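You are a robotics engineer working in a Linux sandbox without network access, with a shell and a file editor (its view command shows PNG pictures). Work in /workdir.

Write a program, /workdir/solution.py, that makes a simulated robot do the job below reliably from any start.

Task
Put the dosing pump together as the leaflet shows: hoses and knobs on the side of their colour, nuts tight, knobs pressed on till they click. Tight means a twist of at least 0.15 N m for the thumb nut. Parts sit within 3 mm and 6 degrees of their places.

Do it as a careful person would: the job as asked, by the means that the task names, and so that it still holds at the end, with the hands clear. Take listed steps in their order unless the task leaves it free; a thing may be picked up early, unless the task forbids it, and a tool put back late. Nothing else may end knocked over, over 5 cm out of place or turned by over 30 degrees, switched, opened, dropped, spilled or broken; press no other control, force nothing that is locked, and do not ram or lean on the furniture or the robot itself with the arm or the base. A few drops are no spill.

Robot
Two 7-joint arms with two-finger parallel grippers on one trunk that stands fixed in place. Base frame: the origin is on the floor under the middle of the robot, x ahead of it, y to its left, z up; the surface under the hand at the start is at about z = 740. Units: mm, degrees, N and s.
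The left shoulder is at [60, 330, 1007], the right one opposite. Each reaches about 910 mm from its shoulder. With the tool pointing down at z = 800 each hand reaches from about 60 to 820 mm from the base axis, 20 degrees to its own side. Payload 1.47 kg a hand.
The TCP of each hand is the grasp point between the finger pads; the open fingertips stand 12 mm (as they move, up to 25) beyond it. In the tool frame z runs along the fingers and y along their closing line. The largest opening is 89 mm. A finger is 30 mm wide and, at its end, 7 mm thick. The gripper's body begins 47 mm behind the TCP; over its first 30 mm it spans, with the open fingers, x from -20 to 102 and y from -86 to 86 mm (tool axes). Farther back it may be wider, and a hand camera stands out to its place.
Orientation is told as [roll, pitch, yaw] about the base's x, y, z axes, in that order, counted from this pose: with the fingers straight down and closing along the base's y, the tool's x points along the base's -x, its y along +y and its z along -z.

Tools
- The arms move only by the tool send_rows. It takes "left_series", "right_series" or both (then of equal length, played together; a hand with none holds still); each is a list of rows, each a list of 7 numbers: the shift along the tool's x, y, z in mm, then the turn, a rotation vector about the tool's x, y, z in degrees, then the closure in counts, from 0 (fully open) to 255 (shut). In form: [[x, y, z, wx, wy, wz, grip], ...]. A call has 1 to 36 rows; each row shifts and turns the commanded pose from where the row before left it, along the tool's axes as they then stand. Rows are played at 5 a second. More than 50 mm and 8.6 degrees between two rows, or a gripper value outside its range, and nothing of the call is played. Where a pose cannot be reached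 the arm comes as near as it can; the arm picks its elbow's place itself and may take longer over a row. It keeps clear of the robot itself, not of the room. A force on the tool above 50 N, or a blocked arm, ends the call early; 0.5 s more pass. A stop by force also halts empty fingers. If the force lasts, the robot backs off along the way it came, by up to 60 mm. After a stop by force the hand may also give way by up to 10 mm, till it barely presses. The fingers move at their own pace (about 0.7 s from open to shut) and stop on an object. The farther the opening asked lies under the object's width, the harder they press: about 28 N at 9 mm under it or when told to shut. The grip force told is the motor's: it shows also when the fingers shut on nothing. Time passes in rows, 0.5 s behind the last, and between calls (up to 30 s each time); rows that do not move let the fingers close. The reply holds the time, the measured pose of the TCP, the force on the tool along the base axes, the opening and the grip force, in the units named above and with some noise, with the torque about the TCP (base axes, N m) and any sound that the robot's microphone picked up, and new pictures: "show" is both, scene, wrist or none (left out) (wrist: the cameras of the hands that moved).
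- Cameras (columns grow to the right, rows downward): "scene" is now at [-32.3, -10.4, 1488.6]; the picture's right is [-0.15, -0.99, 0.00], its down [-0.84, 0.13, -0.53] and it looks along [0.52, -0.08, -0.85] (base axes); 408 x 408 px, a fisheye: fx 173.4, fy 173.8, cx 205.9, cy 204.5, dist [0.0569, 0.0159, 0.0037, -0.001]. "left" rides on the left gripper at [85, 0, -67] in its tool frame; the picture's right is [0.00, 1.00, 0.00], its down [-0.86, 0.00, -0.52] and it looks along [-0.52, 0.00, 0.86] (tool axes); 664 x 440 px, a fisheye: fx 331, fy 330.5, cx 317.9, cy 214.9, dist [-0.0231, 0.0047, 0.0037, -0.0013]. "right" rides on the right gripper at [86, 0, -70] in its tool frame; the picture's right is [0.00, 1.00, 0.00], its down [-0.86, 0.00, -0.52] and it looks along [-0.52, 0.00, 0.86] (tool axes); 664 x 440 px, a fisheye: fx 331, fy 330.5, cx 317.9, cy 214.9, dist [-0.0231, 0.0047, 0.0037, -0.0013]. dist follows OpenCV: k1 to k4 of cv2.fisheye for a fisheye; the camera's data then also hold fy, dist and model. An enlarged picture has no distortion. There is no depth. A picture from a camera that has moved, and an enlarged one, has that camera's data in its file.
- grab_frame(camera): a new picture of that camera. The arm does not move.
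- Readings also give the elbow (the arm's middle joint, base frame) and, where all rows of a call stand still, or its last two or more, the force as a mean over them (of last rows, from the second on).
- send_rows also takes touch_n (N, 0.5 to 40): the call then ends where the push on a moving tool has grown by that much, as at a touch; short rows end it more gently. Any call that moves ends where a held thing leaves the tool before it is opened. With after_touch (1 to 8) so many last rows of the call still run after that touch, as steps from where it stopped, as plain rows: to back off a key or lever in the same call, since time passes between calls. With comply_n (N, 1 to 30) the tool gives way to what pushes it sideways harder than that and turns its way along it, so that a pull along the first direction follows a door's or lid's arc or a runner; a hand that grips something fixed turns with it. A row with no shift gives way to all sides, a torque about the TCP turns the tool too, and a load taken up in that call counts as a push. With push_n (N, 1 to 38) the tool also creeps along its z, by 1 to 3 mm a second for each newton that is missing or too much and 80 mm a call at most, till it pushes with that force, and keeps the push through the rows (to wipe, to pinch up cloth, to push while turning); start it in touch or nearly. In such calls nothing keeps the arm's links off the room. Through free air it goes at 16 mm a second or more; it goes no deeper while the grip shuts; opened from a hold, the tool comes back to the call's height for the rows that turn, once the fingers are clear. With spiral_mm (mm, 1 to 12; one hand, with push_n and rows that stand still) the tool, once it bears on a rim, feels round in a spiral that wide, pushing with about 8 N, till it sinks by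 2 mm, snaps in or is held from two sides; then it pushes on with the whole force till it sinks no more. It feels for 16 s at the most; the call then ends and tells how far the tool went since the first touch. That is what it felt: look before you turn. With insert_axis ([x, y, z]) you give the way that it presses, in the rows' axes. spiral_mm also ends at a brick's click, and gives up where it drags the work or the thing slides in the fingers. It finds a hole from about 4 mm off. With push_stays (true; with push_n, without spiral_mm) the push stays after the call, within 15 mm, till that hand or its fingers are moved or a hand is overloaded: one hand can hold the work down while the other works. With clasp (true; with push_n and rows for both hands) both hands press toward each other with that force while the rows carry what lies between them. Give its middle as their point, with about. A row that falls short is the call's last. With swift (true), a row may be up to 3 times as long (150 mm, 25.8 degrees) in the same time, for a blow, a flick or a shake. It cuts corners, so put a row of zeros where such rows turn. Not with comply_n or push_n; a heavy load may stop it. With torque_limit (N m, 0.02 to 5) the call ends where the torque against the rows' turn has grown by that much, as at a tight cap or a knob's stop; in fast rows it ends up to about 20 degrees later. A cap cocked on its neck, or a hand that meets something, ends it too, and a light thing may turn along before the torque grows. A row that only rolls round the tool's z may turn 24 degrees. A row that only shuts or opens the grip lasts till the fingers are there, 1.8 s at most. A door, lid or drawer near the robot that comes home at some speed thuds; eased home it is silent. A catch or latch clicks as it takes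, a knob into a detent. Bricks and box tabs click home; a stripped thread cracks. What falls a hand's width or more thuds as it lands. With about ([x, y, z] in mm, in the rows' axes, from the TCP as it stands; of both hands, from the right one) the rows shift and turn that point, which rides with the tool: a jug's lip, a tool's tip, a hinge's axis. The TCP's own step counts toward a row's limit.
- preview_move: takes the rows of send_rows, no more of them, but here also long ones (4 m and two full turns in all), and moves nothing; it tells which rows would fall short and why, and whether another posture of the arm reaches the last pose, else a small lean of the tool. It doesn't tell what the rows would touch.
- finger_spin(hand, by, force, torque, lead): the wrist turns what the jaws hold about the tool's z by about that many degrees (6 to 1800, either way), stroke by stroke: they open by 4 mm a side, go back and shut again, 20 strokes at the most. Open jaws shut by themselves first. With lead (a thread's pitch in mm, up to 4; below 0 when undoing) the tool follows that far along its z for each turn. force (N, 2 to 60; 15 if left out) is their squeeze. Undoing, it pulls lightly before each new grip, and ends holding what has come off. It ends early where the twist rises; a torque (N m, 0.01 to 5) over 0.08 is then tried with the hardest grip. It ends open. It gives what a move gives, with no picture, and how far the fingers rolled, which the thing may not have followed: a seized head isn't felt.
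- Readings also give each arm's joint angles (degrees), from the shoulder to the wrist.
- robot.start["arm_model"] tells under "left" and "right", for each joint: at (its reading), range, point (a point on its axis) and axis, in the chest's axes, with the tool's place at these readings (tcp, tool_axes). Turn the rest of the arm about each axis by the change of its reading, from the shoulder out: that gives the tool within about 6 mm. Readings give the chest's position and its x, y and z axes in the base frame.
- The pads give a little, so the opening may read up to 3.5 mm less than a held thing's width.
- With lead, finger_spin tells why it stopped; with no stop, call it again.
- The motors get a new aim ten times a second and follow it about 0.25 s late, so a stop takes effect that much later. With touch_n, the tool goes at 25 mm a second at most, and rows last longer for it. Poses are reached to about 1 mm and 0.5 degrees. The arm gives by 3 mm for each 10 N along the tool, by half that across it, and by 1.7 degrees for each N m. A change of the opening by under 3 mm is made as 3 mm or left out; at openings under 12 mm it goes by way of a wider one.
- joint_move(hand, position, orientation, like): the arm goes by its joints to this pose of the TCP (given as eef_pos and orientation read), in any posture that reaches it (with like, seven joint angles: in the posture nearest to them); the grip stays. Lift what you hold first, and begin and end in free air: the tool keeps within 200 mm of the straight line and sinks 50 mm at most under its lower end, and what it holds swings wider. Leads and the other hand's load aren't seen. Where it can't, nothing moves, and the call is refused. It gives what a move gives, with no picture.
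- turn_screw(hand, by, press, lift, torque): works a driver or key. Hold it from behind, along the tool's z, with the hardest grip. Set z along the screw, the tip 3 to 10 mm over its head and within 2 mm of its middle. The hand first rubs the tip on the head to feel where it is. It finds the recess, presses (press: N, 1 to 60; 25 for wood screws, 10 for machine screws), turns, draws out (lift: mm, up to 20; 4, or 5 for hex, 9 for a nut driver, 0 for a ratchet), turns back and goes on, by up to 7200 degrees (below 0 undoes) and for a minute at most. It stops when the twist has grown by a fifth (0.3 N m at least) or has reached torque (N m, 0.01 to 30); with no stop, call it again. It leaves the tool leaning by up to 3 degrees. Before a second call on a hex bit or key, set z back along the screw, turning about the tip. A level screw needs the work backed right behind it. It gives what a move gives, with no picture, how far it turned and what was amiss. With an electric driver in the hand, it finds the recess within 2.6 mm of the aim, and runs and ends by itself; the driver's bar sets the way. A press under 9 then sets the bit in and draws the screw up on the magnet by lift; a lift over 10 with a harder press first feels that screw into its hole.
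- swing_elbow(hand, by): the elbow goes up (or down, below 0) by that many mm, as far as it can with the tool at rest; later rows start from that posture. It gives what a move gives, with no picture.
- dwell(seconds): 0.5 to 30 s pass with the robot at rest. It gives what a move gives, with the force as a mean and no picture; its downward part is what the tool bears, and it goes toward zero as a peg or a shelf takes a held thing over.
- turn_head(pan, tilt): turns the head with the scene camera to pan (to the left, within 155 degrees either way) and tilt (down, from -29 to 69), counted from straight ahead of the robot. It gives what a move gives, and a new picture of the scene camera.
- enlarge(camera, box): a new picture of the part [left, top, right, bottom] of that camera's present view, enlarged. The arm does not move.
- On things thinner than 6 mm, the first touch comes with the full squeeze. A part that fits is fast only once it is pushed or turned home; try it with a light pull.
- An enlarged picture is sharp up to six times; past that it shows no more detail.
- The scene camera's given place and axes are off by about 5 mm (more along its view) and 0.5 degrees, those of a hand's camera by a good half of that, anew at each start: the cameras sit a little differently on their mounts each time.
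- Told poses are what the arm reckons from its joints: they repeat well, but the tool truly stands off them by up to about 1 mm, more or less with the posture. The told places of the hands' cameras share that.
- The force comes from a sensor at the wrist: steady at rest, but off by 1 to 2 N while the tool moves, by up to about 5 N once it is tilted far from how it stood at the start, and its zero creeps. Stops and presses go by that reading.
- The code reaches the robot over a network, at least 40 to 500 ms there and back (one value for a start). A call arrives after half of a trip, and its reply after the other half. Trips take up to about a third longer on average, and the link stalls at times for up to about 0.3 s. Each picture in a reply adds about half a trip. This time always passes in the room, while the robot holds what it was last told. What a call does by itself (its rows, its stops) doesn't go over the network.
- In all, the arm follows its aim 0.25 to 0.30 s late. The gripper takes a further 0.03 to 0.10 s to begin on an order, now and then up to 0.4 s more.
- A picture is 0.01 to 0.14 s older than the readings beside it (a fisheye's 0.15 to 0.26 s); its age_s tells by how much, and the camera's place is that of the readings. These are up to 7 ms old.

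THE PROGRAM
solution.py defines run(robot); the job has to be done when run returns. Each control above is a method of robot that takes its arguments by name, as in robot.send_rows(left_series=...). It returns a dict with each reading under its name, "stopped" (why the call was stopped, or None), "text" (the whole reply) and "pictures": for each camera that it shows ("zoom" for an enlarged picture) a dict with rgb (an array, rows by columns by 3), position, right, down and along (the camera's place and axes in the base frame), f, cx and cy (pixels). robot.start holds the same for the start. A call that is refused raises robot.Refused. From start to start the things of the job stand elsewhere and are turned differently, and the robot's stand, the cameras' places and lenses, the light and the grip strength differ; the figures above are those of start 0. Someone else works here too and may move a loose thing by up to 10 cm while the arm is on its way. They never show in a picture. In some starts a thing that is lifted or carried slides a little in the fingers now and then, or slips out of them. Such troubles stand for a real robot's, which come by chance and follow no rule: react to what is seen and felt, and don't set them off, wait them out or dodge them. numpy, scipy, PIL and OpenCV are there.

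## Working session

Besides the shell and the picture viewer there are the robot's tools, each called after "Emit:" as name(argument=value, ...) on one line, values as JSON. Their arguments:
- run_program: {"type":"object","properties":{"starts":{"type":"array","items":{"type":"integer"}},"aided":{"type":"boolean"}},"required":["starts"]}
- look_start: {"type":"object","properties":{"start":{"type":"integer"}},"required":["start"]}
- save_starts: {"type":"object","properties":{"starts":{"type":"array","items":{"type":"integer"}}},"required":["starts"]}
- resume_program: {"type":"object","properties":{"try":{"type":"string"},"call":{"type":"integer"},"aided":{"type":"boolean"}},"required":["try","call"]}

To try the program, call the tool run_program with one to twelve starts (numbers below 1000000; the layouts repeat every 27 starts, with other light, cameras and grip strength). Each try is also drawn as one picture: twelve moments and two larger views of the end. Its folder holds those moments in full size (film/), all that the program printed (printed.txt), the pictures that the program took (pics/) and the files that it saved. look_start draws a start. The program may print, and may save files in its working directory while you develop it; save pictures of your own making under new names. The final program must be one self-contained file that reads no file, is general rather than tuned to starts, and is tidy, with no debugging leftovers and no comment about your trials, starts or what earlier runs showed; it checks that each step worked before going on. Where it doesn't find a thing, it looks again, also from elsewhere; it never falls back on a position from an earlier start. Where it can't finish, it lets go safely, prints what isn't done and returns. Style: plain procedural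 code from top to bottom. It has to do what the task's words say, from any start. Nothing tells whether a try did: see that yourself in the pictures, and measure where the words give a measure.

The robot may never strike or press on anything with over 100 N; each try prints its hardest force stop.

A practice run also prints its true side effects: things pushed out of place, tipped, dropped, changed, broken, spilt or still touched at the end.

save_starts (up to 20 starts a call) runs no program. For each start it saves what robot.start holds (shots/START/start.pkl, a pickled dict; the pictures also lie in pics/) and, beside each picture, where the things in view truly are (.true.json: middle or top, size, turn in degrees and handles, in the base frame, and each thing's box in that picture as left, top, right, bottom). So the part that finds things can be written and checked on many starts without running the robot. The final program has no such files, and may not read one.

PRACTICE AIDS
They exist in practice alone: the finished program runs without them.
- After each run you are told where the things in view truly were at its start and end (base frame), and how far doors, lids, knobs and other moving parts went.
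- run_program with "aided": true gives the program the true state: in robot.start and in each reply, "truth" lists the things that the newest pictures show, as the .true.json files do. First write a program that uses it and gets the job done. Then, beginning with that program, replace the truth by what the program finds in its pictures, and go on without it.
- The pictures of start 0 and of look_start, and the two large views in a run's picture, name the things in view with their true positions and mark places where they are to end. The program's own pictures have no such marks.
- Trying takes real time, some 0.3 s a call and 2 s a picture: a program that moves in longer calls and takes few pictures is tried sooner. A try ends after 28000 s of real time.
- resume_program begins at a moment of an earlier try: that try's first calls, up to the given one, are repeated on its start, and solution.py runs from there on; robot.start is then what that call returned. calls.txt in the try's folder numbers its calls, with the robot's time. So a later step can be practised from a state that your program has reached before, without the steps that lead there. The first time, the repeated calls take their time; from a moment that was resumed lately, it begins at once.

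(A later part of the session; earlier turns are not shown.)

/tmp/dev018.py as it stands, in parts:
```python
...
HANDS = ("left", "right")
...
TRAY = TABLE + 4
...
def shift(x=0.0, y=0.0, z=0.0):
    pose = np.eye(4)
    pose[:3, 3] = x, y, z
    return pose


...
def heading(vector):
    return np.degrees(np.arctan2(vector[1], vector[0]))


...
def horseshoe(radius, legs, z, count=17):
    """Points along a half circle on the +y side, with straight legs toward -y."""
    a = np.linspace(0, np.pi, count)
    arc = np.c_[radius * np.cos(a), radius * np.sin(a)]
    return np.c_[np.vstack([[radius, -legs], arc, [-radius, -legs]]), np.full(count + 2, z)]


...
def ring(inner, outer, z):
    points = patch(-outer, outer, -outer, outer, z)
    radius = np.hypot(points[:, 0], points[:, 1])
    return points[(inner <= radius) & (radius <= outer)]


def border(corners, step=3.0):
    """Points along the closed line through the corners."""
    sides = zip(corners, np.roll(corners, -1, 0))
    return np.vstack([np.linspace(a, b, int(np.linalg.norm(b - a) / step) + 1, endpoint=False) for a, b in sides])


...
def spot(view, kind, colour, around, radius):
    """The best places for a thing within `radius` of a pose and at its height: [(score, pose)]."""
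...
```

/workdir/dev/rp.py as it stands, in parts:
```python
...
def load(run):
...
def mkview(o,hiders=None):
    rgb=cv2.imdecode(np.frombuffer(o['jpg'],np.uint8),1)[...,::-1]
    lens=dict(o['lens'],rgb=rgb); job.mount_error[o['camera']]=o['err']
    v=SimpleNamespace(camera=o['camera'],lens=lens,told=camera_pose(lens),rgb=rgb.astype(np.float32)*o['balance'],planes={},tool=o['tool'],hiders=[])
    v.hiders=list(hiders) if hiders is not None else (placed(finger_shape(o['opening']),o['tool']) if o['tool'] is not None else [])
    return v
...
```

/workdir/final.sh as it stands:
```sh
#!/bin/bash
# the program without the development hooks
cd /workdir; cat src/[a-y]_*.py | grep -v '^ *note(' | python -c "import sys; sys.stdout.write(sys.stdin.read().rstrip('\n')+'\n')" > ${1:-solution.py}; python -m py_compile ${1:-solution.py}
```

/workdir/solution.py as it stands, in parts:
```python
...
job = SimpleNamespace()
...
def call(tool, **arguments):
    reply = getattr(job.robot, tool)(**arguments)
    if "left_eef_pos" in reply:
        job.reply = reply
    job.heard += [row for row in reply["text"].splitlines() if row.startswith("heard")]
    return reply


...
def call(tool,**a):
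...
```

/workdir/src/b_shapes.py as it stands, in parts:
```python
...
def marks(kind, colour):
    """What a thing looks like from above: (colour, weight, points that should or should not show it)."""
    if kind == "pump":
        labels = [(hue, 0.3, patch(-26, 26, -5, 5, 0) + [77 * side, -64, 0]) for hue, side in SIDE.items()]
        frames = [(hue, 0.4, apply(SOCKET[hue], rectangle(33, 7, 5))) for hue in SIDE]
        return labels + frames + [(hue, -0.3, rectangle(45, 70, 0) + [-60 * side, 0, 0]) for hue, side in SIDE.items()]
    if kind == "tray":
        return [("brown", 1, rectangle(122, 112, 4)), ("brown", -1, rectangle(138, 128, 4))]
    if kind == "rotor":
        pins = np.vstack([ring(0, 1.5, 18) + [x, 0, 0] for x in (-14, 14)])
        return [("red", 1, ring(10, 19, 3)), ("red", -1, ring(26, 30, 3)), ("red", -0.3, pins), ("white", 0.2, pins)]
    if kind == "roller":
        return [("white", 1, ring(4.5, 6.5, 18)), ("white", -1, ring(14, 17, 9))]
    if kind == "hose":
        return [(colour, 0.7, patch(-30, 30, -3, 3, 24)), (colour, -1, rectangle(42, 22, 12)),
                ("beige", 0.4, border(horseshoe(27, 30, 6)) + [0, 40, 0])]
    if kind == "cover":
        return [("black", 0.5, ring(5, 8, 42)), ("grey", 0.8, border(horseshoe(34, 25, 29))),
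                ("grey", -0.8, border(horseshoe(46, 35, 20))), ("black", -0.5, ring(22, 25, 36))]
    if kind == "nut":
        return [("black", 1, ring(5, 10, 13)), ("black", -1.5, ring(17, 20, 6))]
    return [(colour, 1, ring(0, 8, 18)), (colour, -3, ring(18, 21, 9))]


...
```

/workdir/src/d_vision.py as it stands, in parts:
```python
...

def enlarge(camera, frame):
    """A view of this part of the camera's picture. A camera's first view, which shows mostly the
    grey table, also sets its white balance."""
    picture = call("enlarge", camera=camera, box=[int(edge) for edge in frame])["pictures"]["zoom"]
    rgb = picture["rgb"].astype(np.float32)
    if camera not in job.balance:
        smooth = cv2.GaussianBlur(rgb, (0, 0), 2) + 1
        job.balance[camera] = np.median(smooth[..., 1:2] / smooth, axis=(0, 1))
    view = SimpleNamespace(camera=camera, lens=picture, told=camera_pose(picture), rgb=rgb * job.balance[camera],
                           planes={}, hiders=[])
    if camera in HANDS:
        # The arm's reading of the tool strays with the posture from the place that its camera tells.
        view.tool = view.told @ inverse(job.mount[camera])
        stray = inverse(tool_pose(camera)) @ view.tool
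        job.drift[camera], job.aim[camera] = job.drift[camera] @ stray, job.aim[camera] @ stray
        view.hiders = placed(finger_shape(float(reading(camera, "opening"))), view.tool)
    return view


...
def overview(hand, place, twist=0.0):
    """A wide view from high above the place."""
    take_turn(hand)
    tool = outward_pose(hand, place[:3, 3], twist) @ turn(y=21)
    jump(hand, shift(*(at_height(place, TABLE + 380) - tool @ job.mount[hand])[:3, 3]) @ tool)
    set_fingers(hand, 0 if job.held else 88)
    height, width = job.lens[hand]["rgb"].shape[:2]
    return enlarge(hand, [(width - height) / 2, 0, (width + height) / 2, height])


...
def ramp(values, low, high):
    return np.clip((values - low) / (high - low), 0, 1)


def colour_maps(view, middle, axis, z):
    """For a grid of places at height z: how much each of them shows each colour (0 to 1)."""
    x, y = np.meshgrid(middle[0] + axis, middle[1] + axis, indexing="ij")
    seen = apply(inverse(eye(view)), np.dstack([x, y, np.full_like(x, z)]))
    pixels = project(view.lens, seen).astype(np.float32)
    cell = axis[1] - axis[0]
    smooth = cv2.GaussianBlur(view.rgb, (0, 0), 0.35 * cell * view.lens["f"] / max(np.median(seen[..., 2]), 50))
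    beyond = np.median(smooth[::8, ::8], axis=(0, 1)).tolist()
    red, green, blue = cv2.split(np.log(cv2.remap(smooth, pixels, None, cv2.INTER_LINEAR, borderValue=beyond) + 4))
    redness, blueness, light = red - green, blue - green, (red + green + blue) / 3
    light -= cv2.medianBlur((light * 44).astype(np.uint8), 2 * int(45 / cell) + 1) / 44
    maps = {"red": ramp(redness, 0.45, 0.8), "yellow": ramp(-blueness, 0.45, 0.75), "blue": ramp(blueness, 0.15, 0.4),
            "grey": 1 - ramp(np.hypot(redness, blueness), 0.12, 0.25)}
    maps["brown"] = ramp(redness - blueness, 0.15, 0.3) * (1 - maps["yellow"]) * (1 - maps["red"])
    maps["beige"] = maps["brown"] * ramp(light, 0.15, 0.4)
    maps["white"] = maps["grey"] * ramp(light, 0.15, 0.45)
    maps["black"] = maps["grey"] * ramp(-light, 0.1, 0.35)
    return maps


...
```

View /workdir/v.png

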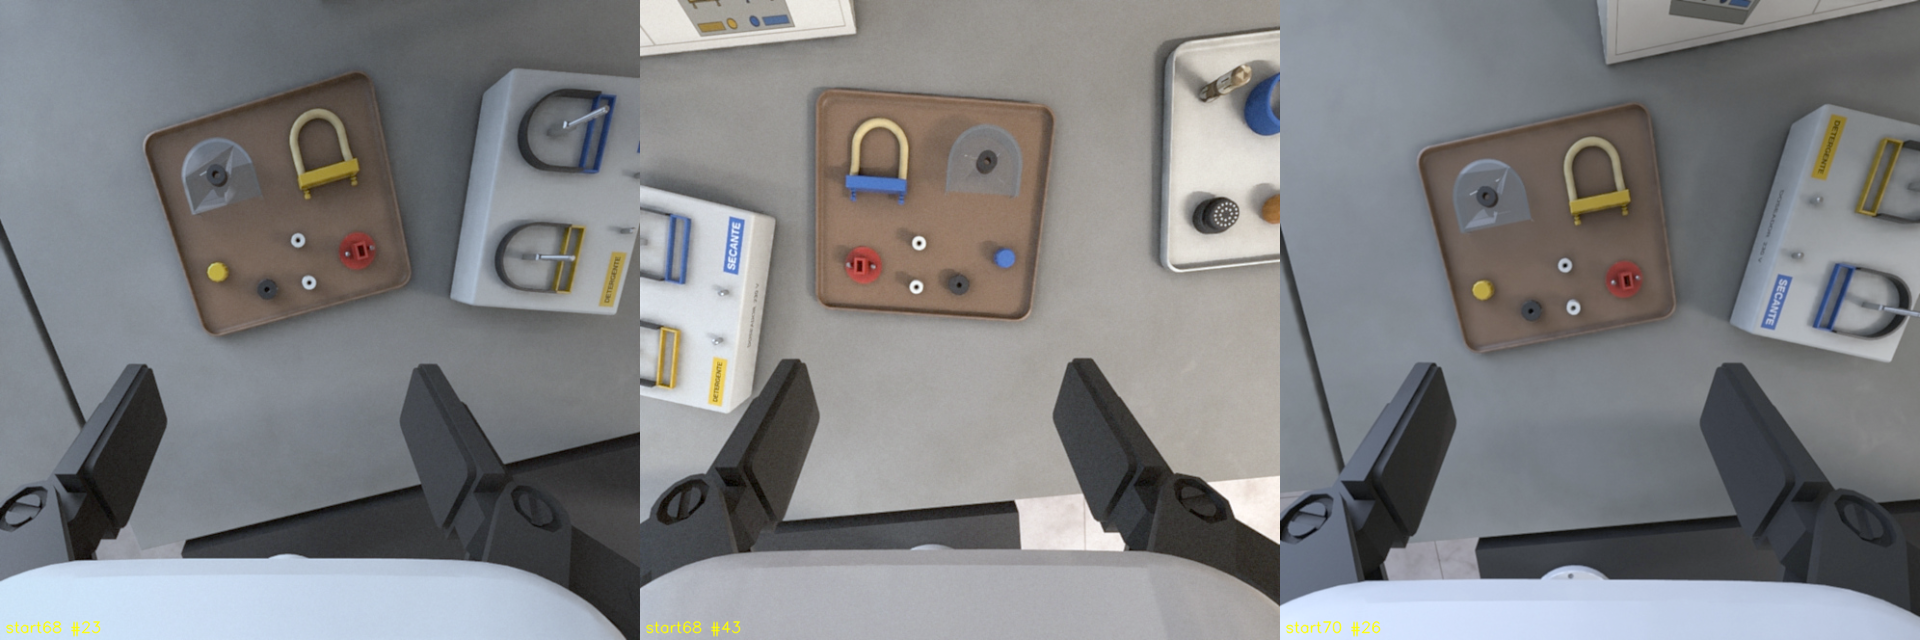

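```bash
cd /workdir && ls runs/*/views.pkl | wc -l; du -sh runs; df -h /workdir | tail -1; cat > dev/cv1.py <<'E'
exec(open('/workdir/dev/rp.py').read())
import re
old=marks
def new(kind,colour):
    if kind=='cover':
        return [("black", 0.5, ring(5, 8, 42)), ("brown", -0.8, border(horseshoe(34, 25, 29))),
                ("brown", 0.8, border(horseshoe(46, 35, 20))), ("black", -0.5, ring(22, 25, 36))]
    return old(kind,colour)
for run in sorted(glob.glob('/workdir/runs/0[12]*/views.pkl')):
    run=run[:-10]
    t=open(run+'/log.txt').read() if glob.glob(run+'/log.txt') else ''
    cs=[np.array([float(x) for x in m.split()]) for m in re.findall(r'found cover None \[(.*?)\]',t)][:2]
    if len(cs)<2: continue
    V={}
    with open(run+'/views.pkl','rb') as f:
        while True:
            try: o=pickle.load(f)
            except EOFError: break
            if o['t']=='view':
                if o['id']>60 or o.get('loose'): break
                V[o['id']]=o
    out=[]
    for cam in HANDS:
        o=[V[i] for i in V if V[i]['camera']==cam][-1]
        c=max(cs,key=lambda c:c[1]*(1 if cam=='left' else -1))
        v=mkview(o)
        for m in (old,new):
            marks=m
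            r=spot(v,'cover',None,shift(c[0]-40,c[1]-np.sign(c[1])*50,TRAY),170)
            out.append(f"{r[0][0]:.2f}/{np.linalg.norm(r[0][1][:2,3]-c[:2]):.0f}/{heading(r[0][1][:3,0]):.0f}/{r[1][0] if len(r)>1 else 0:.2f}" if r else 'none')
    print(run[-12:],*out,flush=True)
E
timeout 570 python dev/cv1.py
```

```text
45
4.5G	runs
/dev/vda        252G  6.3G   75G   8% /
/014_start54 1.29/1/-80/0.50 1.30/1/-80/0.51 1.30/1/-90/0.52 1.30/1/-90/0.52
/014_start66 1.16/1/-90/0.47 1.28/1/-90/0.48 1.30/1/-90/0.52 1.30/1/-90/0.52
/014_start69 1.30/1/-90/0.49 1.30/1/-90/0.50 1.30/1/-90/0.59 1.30/1/-90/0.54
/014_start79 1.21/1/-90/0.50 1.29/1/-90/0.50 1.29/1/-90/0.47 1.29/1/-90/0.47
/015_start55 1.30/1/-90/0.49 1.30/1/-90/0.49 1.30/1/-90/0.60 1.30/1/-90/0.59
/015_start56 1.17/1/-80/0.46 1.23/1/-80/0.47 1.29/1/-90/0.51 1.29/1/-90/0.51
/015_start57 1.30/1/-90/0.53 1.30/1/-90/0.53 1.30/2/-90/0.66 1.30/1/-90/0.67
/015_start61 1.24/1/-90/0.47 1.30/1/-90/0.48 1.30/1/-90/0.55 1.30/1/-90/0.55
/015_start62 1.27/2/-90/0.52 1.30/1/-90/0.52 1.30/1/-90/0.49 1.30/1/-90/0.49
/015_start66 1.17/1/-90/0.47 1.27/1/-90/0.49 1.30/1/-90/0.52 1.30/1/-90/0.52
/015_start69 1.30/1/-90/0.50 1.30/1/-90/0.50 1.30/1/-90/0.57 1.30/1/-90/0.52
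/015_start79 1.19/1/-90/0.52 1.27/2/-90/0.52 1.30/1/-90/0.48 1.30/1/-90/0.48
/016_start79 1.21/1/-90/0.50 1.29/2/-90/0.50 1.30/1/-90/0.48 1.30/1/-100/0.48
/017_start81 1.22/2/-80/0.47 1.29/2/-80/0.47 1.29/1/-90/0.50 1.29/1/-90/0.50
/017_start85 1.30/1/-90/0.55 1.30/1/-90/0.55 1.30/1/-90/0.58 1.30/1/-90/0.56
/017_start86 1.18/3/-90/0.48 1.27/3/-90/0.49 1.30/1/-90/0.50 1.30/1/-90/0.52
/017_start87 1.22/3/-90/0.53 1.29/2/-90/0.53 1.30/1/-90/0.51 1.30/1/-90/0.51
/017_start90 1.30/1/-90/0.48 1.30/2/-90/0.48 1.30/1/-90/0.59 1.30/1/-90/0.55
/017_start91 1.30/1/-90/0.49 1.30/1/-90/0.49 1.30/1/-90/0.47 1.30/1/-90/0.47
/017_start92 1.22/2/-80/0.49 1.26/2/-80/0.49 1.30/1/-100/0.47 1.30/1/-100/0.47
/017_start94 1.30/1/-90/0.52 1.30/1/-90/0.52 1.30/1/-100/0.59 1.30/1/-100/0.59
018_start115 1.30/1/-90/0.56 1.30/1/-90/0.56 1.30/1/-90/0.61 1.30/1/-90/0.61
018_start122 1.30/1/-90/0.47 1.30/1/-90/0.48 1.30/1/-100/0.53 1.30/1/-100/0.53
018_start124 1.21/1/-90/0.50 1.28/1/-90/0.51 1.30/1/-100/0.50 1.30/1/-100/0.50
018_start125 1.26/1/-90/0.46 1.30/1/-90/0.47 1.30/1/-90/0.49 1.30/1/-90/0.50
018_start126 1.29/1/-100/0.50 1.30/1/-100/0.50 1.30/1/-90/0.59 1.30/1/-90/0.60
018_start127 1.30/1/-90/0.51 1.30/1/-90/0.51 1.30/1/-100/0.46 1.30/1/-100/0.46
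018_start128 1.13/1/-90/0.45 1.27/1/-90/0.46 1.29/2/-80/0.53 1.29/2/-80/0.52
018_start129 1.30/1/-80/0.47 1.30/1/-80/0.48 1.30/1/-90/0.48 1.30/1/-90/0.48
018_start130 1.30/1/-90/0.52 1.30/1/-100/0.53 1.30/1/-90/0.52 1.30/1/-90/0.48
018_start131 1.30/1/-80/0.49 1.30/1/-80/0.50 1.30/1/-90/0.55 1.30/1/-90/0.55
018_start132 1.26/1/-80/0.51 1.29/1/-80/0.50 1.30/1/-90/0.48 1.30/1/-90/0.48
018_start134 1.29/3/-90/0.51 1.30/3/-90/0.51 1.30/1/-90/0.49 1.30/1/-90/0.45
/025_start27 1.28/1/-80/0.50 1.29/1/-80/0.51 1.30/1/-90/0.49 1.30/1/-90/0.49
/025_start56 1.03/1/-80/0.47 1.20/1/-80/0.47 1.30/1/-90/0.52 1.30/1/-90/0.53
/025_start58 1.22/1/-90/0.50 1.29/1/-90/0.51 1.30/1/-90/0.52 1.30/1/-90/0.52
/025_start59 1.28/1/-90/0.53 1.30/1/-90/0.54 1.30/1/-90/0.48 1.30/1/-90/0.48
/025_start60 1.29/1/-90/0.51 1.29/1/-90/0.50 1.30/1/-90/0.53 1.30/1/-90/0.53
/025_start63 1.29/1/-90/0.49 1.30/1/-90/0.50 1.30/1/-90/0.57 1.30/1/-90/0.52
/025_start64 1.30/1/-90/0.47 1.30/1/-90/0.48 1.30/1/-90/0.48 1.30/1/-90/0.49
/025_start65 1.30/1/-80/0.46 1.30/1/-80/0.46 1.30/1/-100/0.46 1.30/1/-100/0.47
/025_start67 1.30/2/-90/0.50 1.30/1/-90/0.50 1.30/1/-100/0.52 1.30/1/-100/0.51
/025_start68 0.73/1/-90/0.46 1.03/2/-90/0.46 1.30/1/-100/0.47 1.30/1/-100/0.47
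/025_start70 0.69/2/-90/0.49 0.97/3/-90/0.49 1.30/1/-100/0.47 1.30/1/-100/0.47
/025_start71 1.30/1/-90/0.50 1.30/1/-90/0.50 1.30/1/-90/0.50 1.30/1/-90/0.51
```

```bash
cd /workdir && python - <<'E'
p='src/b_shapes.py'; s=open(p).read()
s=s.replace('''        return [("black", 0.5, ring(5, 8, 42)), ("grey", 0.8, border(horseshoe(34, 25, 29))),
                ("grey", -0.8, border(horseshoe(46, 35, 20))), ("black", -0.5, ring(22, 25, 36))]''','''        return [("black", 0.5, ring(5, 8, 42)), ("brown", -0.8, border(horseshoe(34, 25, 29))),
                ("brown", 0.8, border(horseshoe(46, 35, 20))), ("black", -0.5, ring(22, 25, 36))]''')
open(p,'w').write(s)
E
cat > dev/cv2t.py <<'E'
exec(open('/workdir/dev/rp.py').read())
import re,collections
S=collections.defaultdict(list)
for run in sorted(glob.glob('/workdir/runs/0[12]*/views.pkl'))[5:]:
    run=run[:-10]
    t=open(run+'/log.txt').read() if glob.glob(run+'/log.txt') else ''
    fs=re.findall(r'found (\w+) (\w+) \[(.*?)\]',t)[:14]
    if len(fs)<14: continue
    V={}
    with open(run+'/views.pkl','rb') as f:
        while True:
            try: o=pickle.load(f)
            except EOFError: break
            if o['t']=='view':
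                if o['id']>60 or o.get('loose'): break
                V[o['id']]=o
    py=np.mean([float(f[2].split()[1]) for f in fs])
    for cam in HANDS:
        o=[V[i] for i in V if V[i]['camera']==cam][-1]
        mine=[(k,None if c=='None' else c,np.array([float(x) for x in p.split()])) for k,c,p in fs if (float(p.split()[1])>py)==(cam=='left')]
        for mode in (0,1):
            v=mkview(o)
            if mode:
                sm=cv2.GaussianBlur(v.rgb,(0,0),2)+1; b=np.median(sm[...,1:2]/sm,axis=(0,1)); v.rgb=v.rgb*b
                S['bal'].append((round(float(np.log(b[0]/b[2])),2),run[-3:]+cam[0]))
            mid=np.mean([p for _,_,p in mine],0)
            r=spot(v,'tray',None,shift(mid[0],mid[1],TRAY),60); S[('tray',mode)].append((round(r[0][0],2) if r else 0,run[-3:]+cam[0]))
            for k,c,p in mine:
                r=spot(v,k,c,shift(p[0],p[1],TRAY),8)
                S[(k+str(c or ''),mode)].append((round(r[0][0],2) if r else 0,run[-3:]+cam[0]))
for k in sorted(S,key=str): v=sorted(S[k]); print(k,*[f'{a}@{b}' for a,b in v[:5]],'med',v[len(v)//2][0],'max',v[-1])
E
timeout 570 python dev/cv2t.py
```

```text
('cover', 0) 0.96@t70l 1.02@t68l 1.22@t56l 1.23@t56l 1.25@t92l med 1.3 max (1.3, 't94r')
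('cover', 1) 1.28@t56l 1.29@t56l 1.29@t56r 1.29@t68l 1.29@t92l med 1.3 max (1.3, 't94r')
('hoseblue', 0) 0.99@122r 0.99@124r 0.99@132r 0.99@t61r 0.99@t64r med 1.0 max (1.01, 't94r')
('hoseblue', 1) 0.99@122r 0.99@124r 0.99@125r 0.99@132r 0.99@t61r med 1.0 max (1.01, 't94r')
('hoseyellow', 0) 1.0@125l 1.0@128l 1.0@130l 1.0@134l 1.0@t59l med 1.01 max (1.01, 't92l')
('hoseyellow', 1) 1.0@125l 1.0@129l 1.0@130l 1.0@132l 1.0@134l med 1.01 max (1.01, 't91l')
('knobblue', 0) 1.0@115r 1.0@122r 1.0@124r 1.0@125r 1.0@126r med 1.0 max (1.0, 't94r')
('knobblue', 1) 1.0@115r 1.0@122r 1.0@124r 1.0@125r 1.0@126r med 1.0 max (1.0, 't94r')
('knobyellow', 0) 1.0@115l 1.0@122l 1.0@124l 1.0@125l 1.0@126l med 1.0 max (1.0, 't94l')
('knobyellow', 1) 1.0@115l 1.0@122l 1.0@124l 1.0@125l 1.0@126l med 1.0 max (1.0, 't94l')
('nut', 0) 0.87@t56l 0.89@126l 0.89@t56l 0.92@t81l 0.93@t69r med 1.0 max (1.0, 't94r')
('nut', 1) 0.88@126l 0.92@t81l 0.93@t69r 0.94@t57r 0.94@t86l med 1.0 max (1.0, 't94r')
('roller', 0) 1.0@115l 1.0@115l 1.0@115r 1.0@115r 1.0@122l med 1.0 max (1.0, 't94r')
('roller', 1) 1.0@115l 1.0@115l 1.0@115r 1.0@115r 1.0@122l med 1.0 max (1.0, 't94r')
('rotor', 0) 0.9@132l 0.91@128r 0.94@t79r 0.94@t79r 0.95@t61r med 1.02 max (1.11, 't59r')
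('rotor', 1) 0.9@132l 0.92@128r 0.93@t79r 0.94@t79r 0.94@t81l med 1.02 max (1.11, 't59r')
('tray', 0) 0.95@t70l 0.98@128l 0.98@t56l 0.98@t56l 0.98@t68l med 1.0 max (1.0, 't94r')
('tray', 1) 0.99@t68r 1.0@115l 1.0@115r 1.0@122l 1.0@122r med 1.0 max (1.0, 't94r')
bal -0.06@128r -0.06@t68r -0.05@t56r -0.05@t69r -0.04@129r med -0.0 max (0.13, 't70l')
```

```bash
cd /workdir && python - <<'E'
p='src/d_vision.py'; s=open(p).read()
s=s.replace('''def enlarge(camera, frame):
    """A view of this part of the camera's picture. A camera's first view, which shows mostly the
    grey table, also sets its white balance."""
    picture = call("enlarge", camera=camera, box=[int(edge) for edge in frame])["pictures"]["zoom"]
    rgb = picture["rgb"].astype(np.float32)
    if camera not in job.balance:
        smooth = cv2.GaussianBlur(rgb, (0, 0), 2) + 1
        job.balance[camera] = np.median(smooth[..., 1:2] / smooth, axis=(0, 1))
''','''def white_balance(rgb):
    """The gains that take the colour cast out of a picture which shows mostly the grey table."""
    smooth = cv2.GaussianBlur(rgb, (0, 0), 2) + 1
    return np.median(smooth[..., 1:2] / smooth, axis=(0, 1))


def enlarge(camera, frame):
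    """A view of this part of the camera's picture. A camera's first view sets its white balance."""
    picture = call("enlarge", camera=camera, box=[int(edge) for edge in frame])["pictures"]["zoom"]
    rgb = picture["rgb"].astype(np.float32)
    if camera not in job.balance:
        job.balance[camera] = white_balance(rgb)
''')
s=s.replace('''    return enlarge(hand, [(width - height) / 2, 0, (width + height) / 2, height])
''','''    view = enlarge(hand, [(width - height) / 2, 0, (width + height) / 2, height])
    view.rgb *= white_balance(view.rgb)
    return view
''')
s=s.replace('''    maps = {"red": ramp(redness, 0.45, 0.8), "yellow": ramp(-blueness, 0.45, 0.75), "blue": ramp(blueness, 0.15, 0.4),
            "grey": 1 - ramp(np.hypot(redness, blueness), 0.12, 0.25)}
''','''    grey = 1 - ramp(np.hypot(redness, blueness), 0.12, 0.25)
    maps = {"red": ramp(redness, 0.45, 0.8), "yellow": ramp(-blueness, 0.45, 0.75), "blue": ramp(blueness, 0.15, 0.4)}
''')
s=s.replace('''maps["white"] = maps["grey"] * ramp''','''maps["white"] = grey * ramp''').replace('''maps["black"] = maps["grey"] * ramp''','''maps["black"] = grey * ramp''')
open(p,'w').write(s)
E
grep -n '"grey"' src/*; ./final.sh; wc -l solution.py; awk 'length>120' solution.py; grep -n "note(" solution.py
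cat > dev/unused.py <<'E'
import ast,sys,collections
src=open(sys.argv[1]).read(); t=ast.parse(src)
names=collections.Counter(n.id for n in ast.walk(t) if isinstance(n,ast.Name) and isinstance(n.ctx,ast.Load))
for n in t.body:
    if isinstance(n,(ast.FunctionDef,ast.ClassDef)) and not names[n.name]: print('unused def',n.name)
    if isinstance(n,ast.Assign):
        for x in ast.walk(n.targets[0]):
            if isinstance(x,ast.Name) and not names[x.id]: print('unused const',x.id)
    if isinstance(n,(ast.Import,ast.ImportFrom)):
        for a in n.names:
            if not names[(a.asname or a.name)]: print('unused import',a.name)
for f in ast.walk(t):
    if isinstance(f,ast.FunctionDef):
        st={n.id for n in ast.walk(f) if isinstance(n,ast.Name) and isinstance(n.ctx,ast.Store)}|{a.arg for a in f.args.args}
        ld={n.id for n in ast.walk(f) if isinstance(n,ast.Name) and isinstance(n.ctx,ast.Load)}
        u=st-ld-{'_'}
        if u: print(f.name,'unused',u)
import builtins
glob={n.name for n in t.body if isinstance(n,(ast.FunctionDef,ast.ClassDef))}|{x.id for n in t.body if isinstance(n,ast.Assign) for x in ast.walk(n.targets[0]) if isinstance(x,ast.Name)}|{(a.asname or a.name) for n in t.body if isinstance(n,(ast.Import,ast.ImportFrom)) for a in n.names}|set(dir(builtins))
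for f in t.body:
    if isinstance(f,ast.FunctionDef):
        st={n.id for n in ast.walk(f) if isinstance(n,ast.Name) and isinstance(n.ctx,ast.Store)}|{a.arg for n in ast.walk(f) if isinstance(n,ast.arguments) for a in n.args+([n.kwarg] if n.kwarg else [])+([n.vararg] if n.vararg else [])}|{n.name for n in ast.walk(f) if isinstance(n,(ast.FunctionDef,ast.ExceptHandler))}
        u={n.id for n in ast.walk(f) if isinstance(n,ast.Name) and isinstance(n.ctx,ast.Load)}-st-glob
        if u: print(f.name,'undefined',u)
E
python dev/unused.py solution.py
```

```text
1270 solution.py
unused def run
spot unused {'score'}
```

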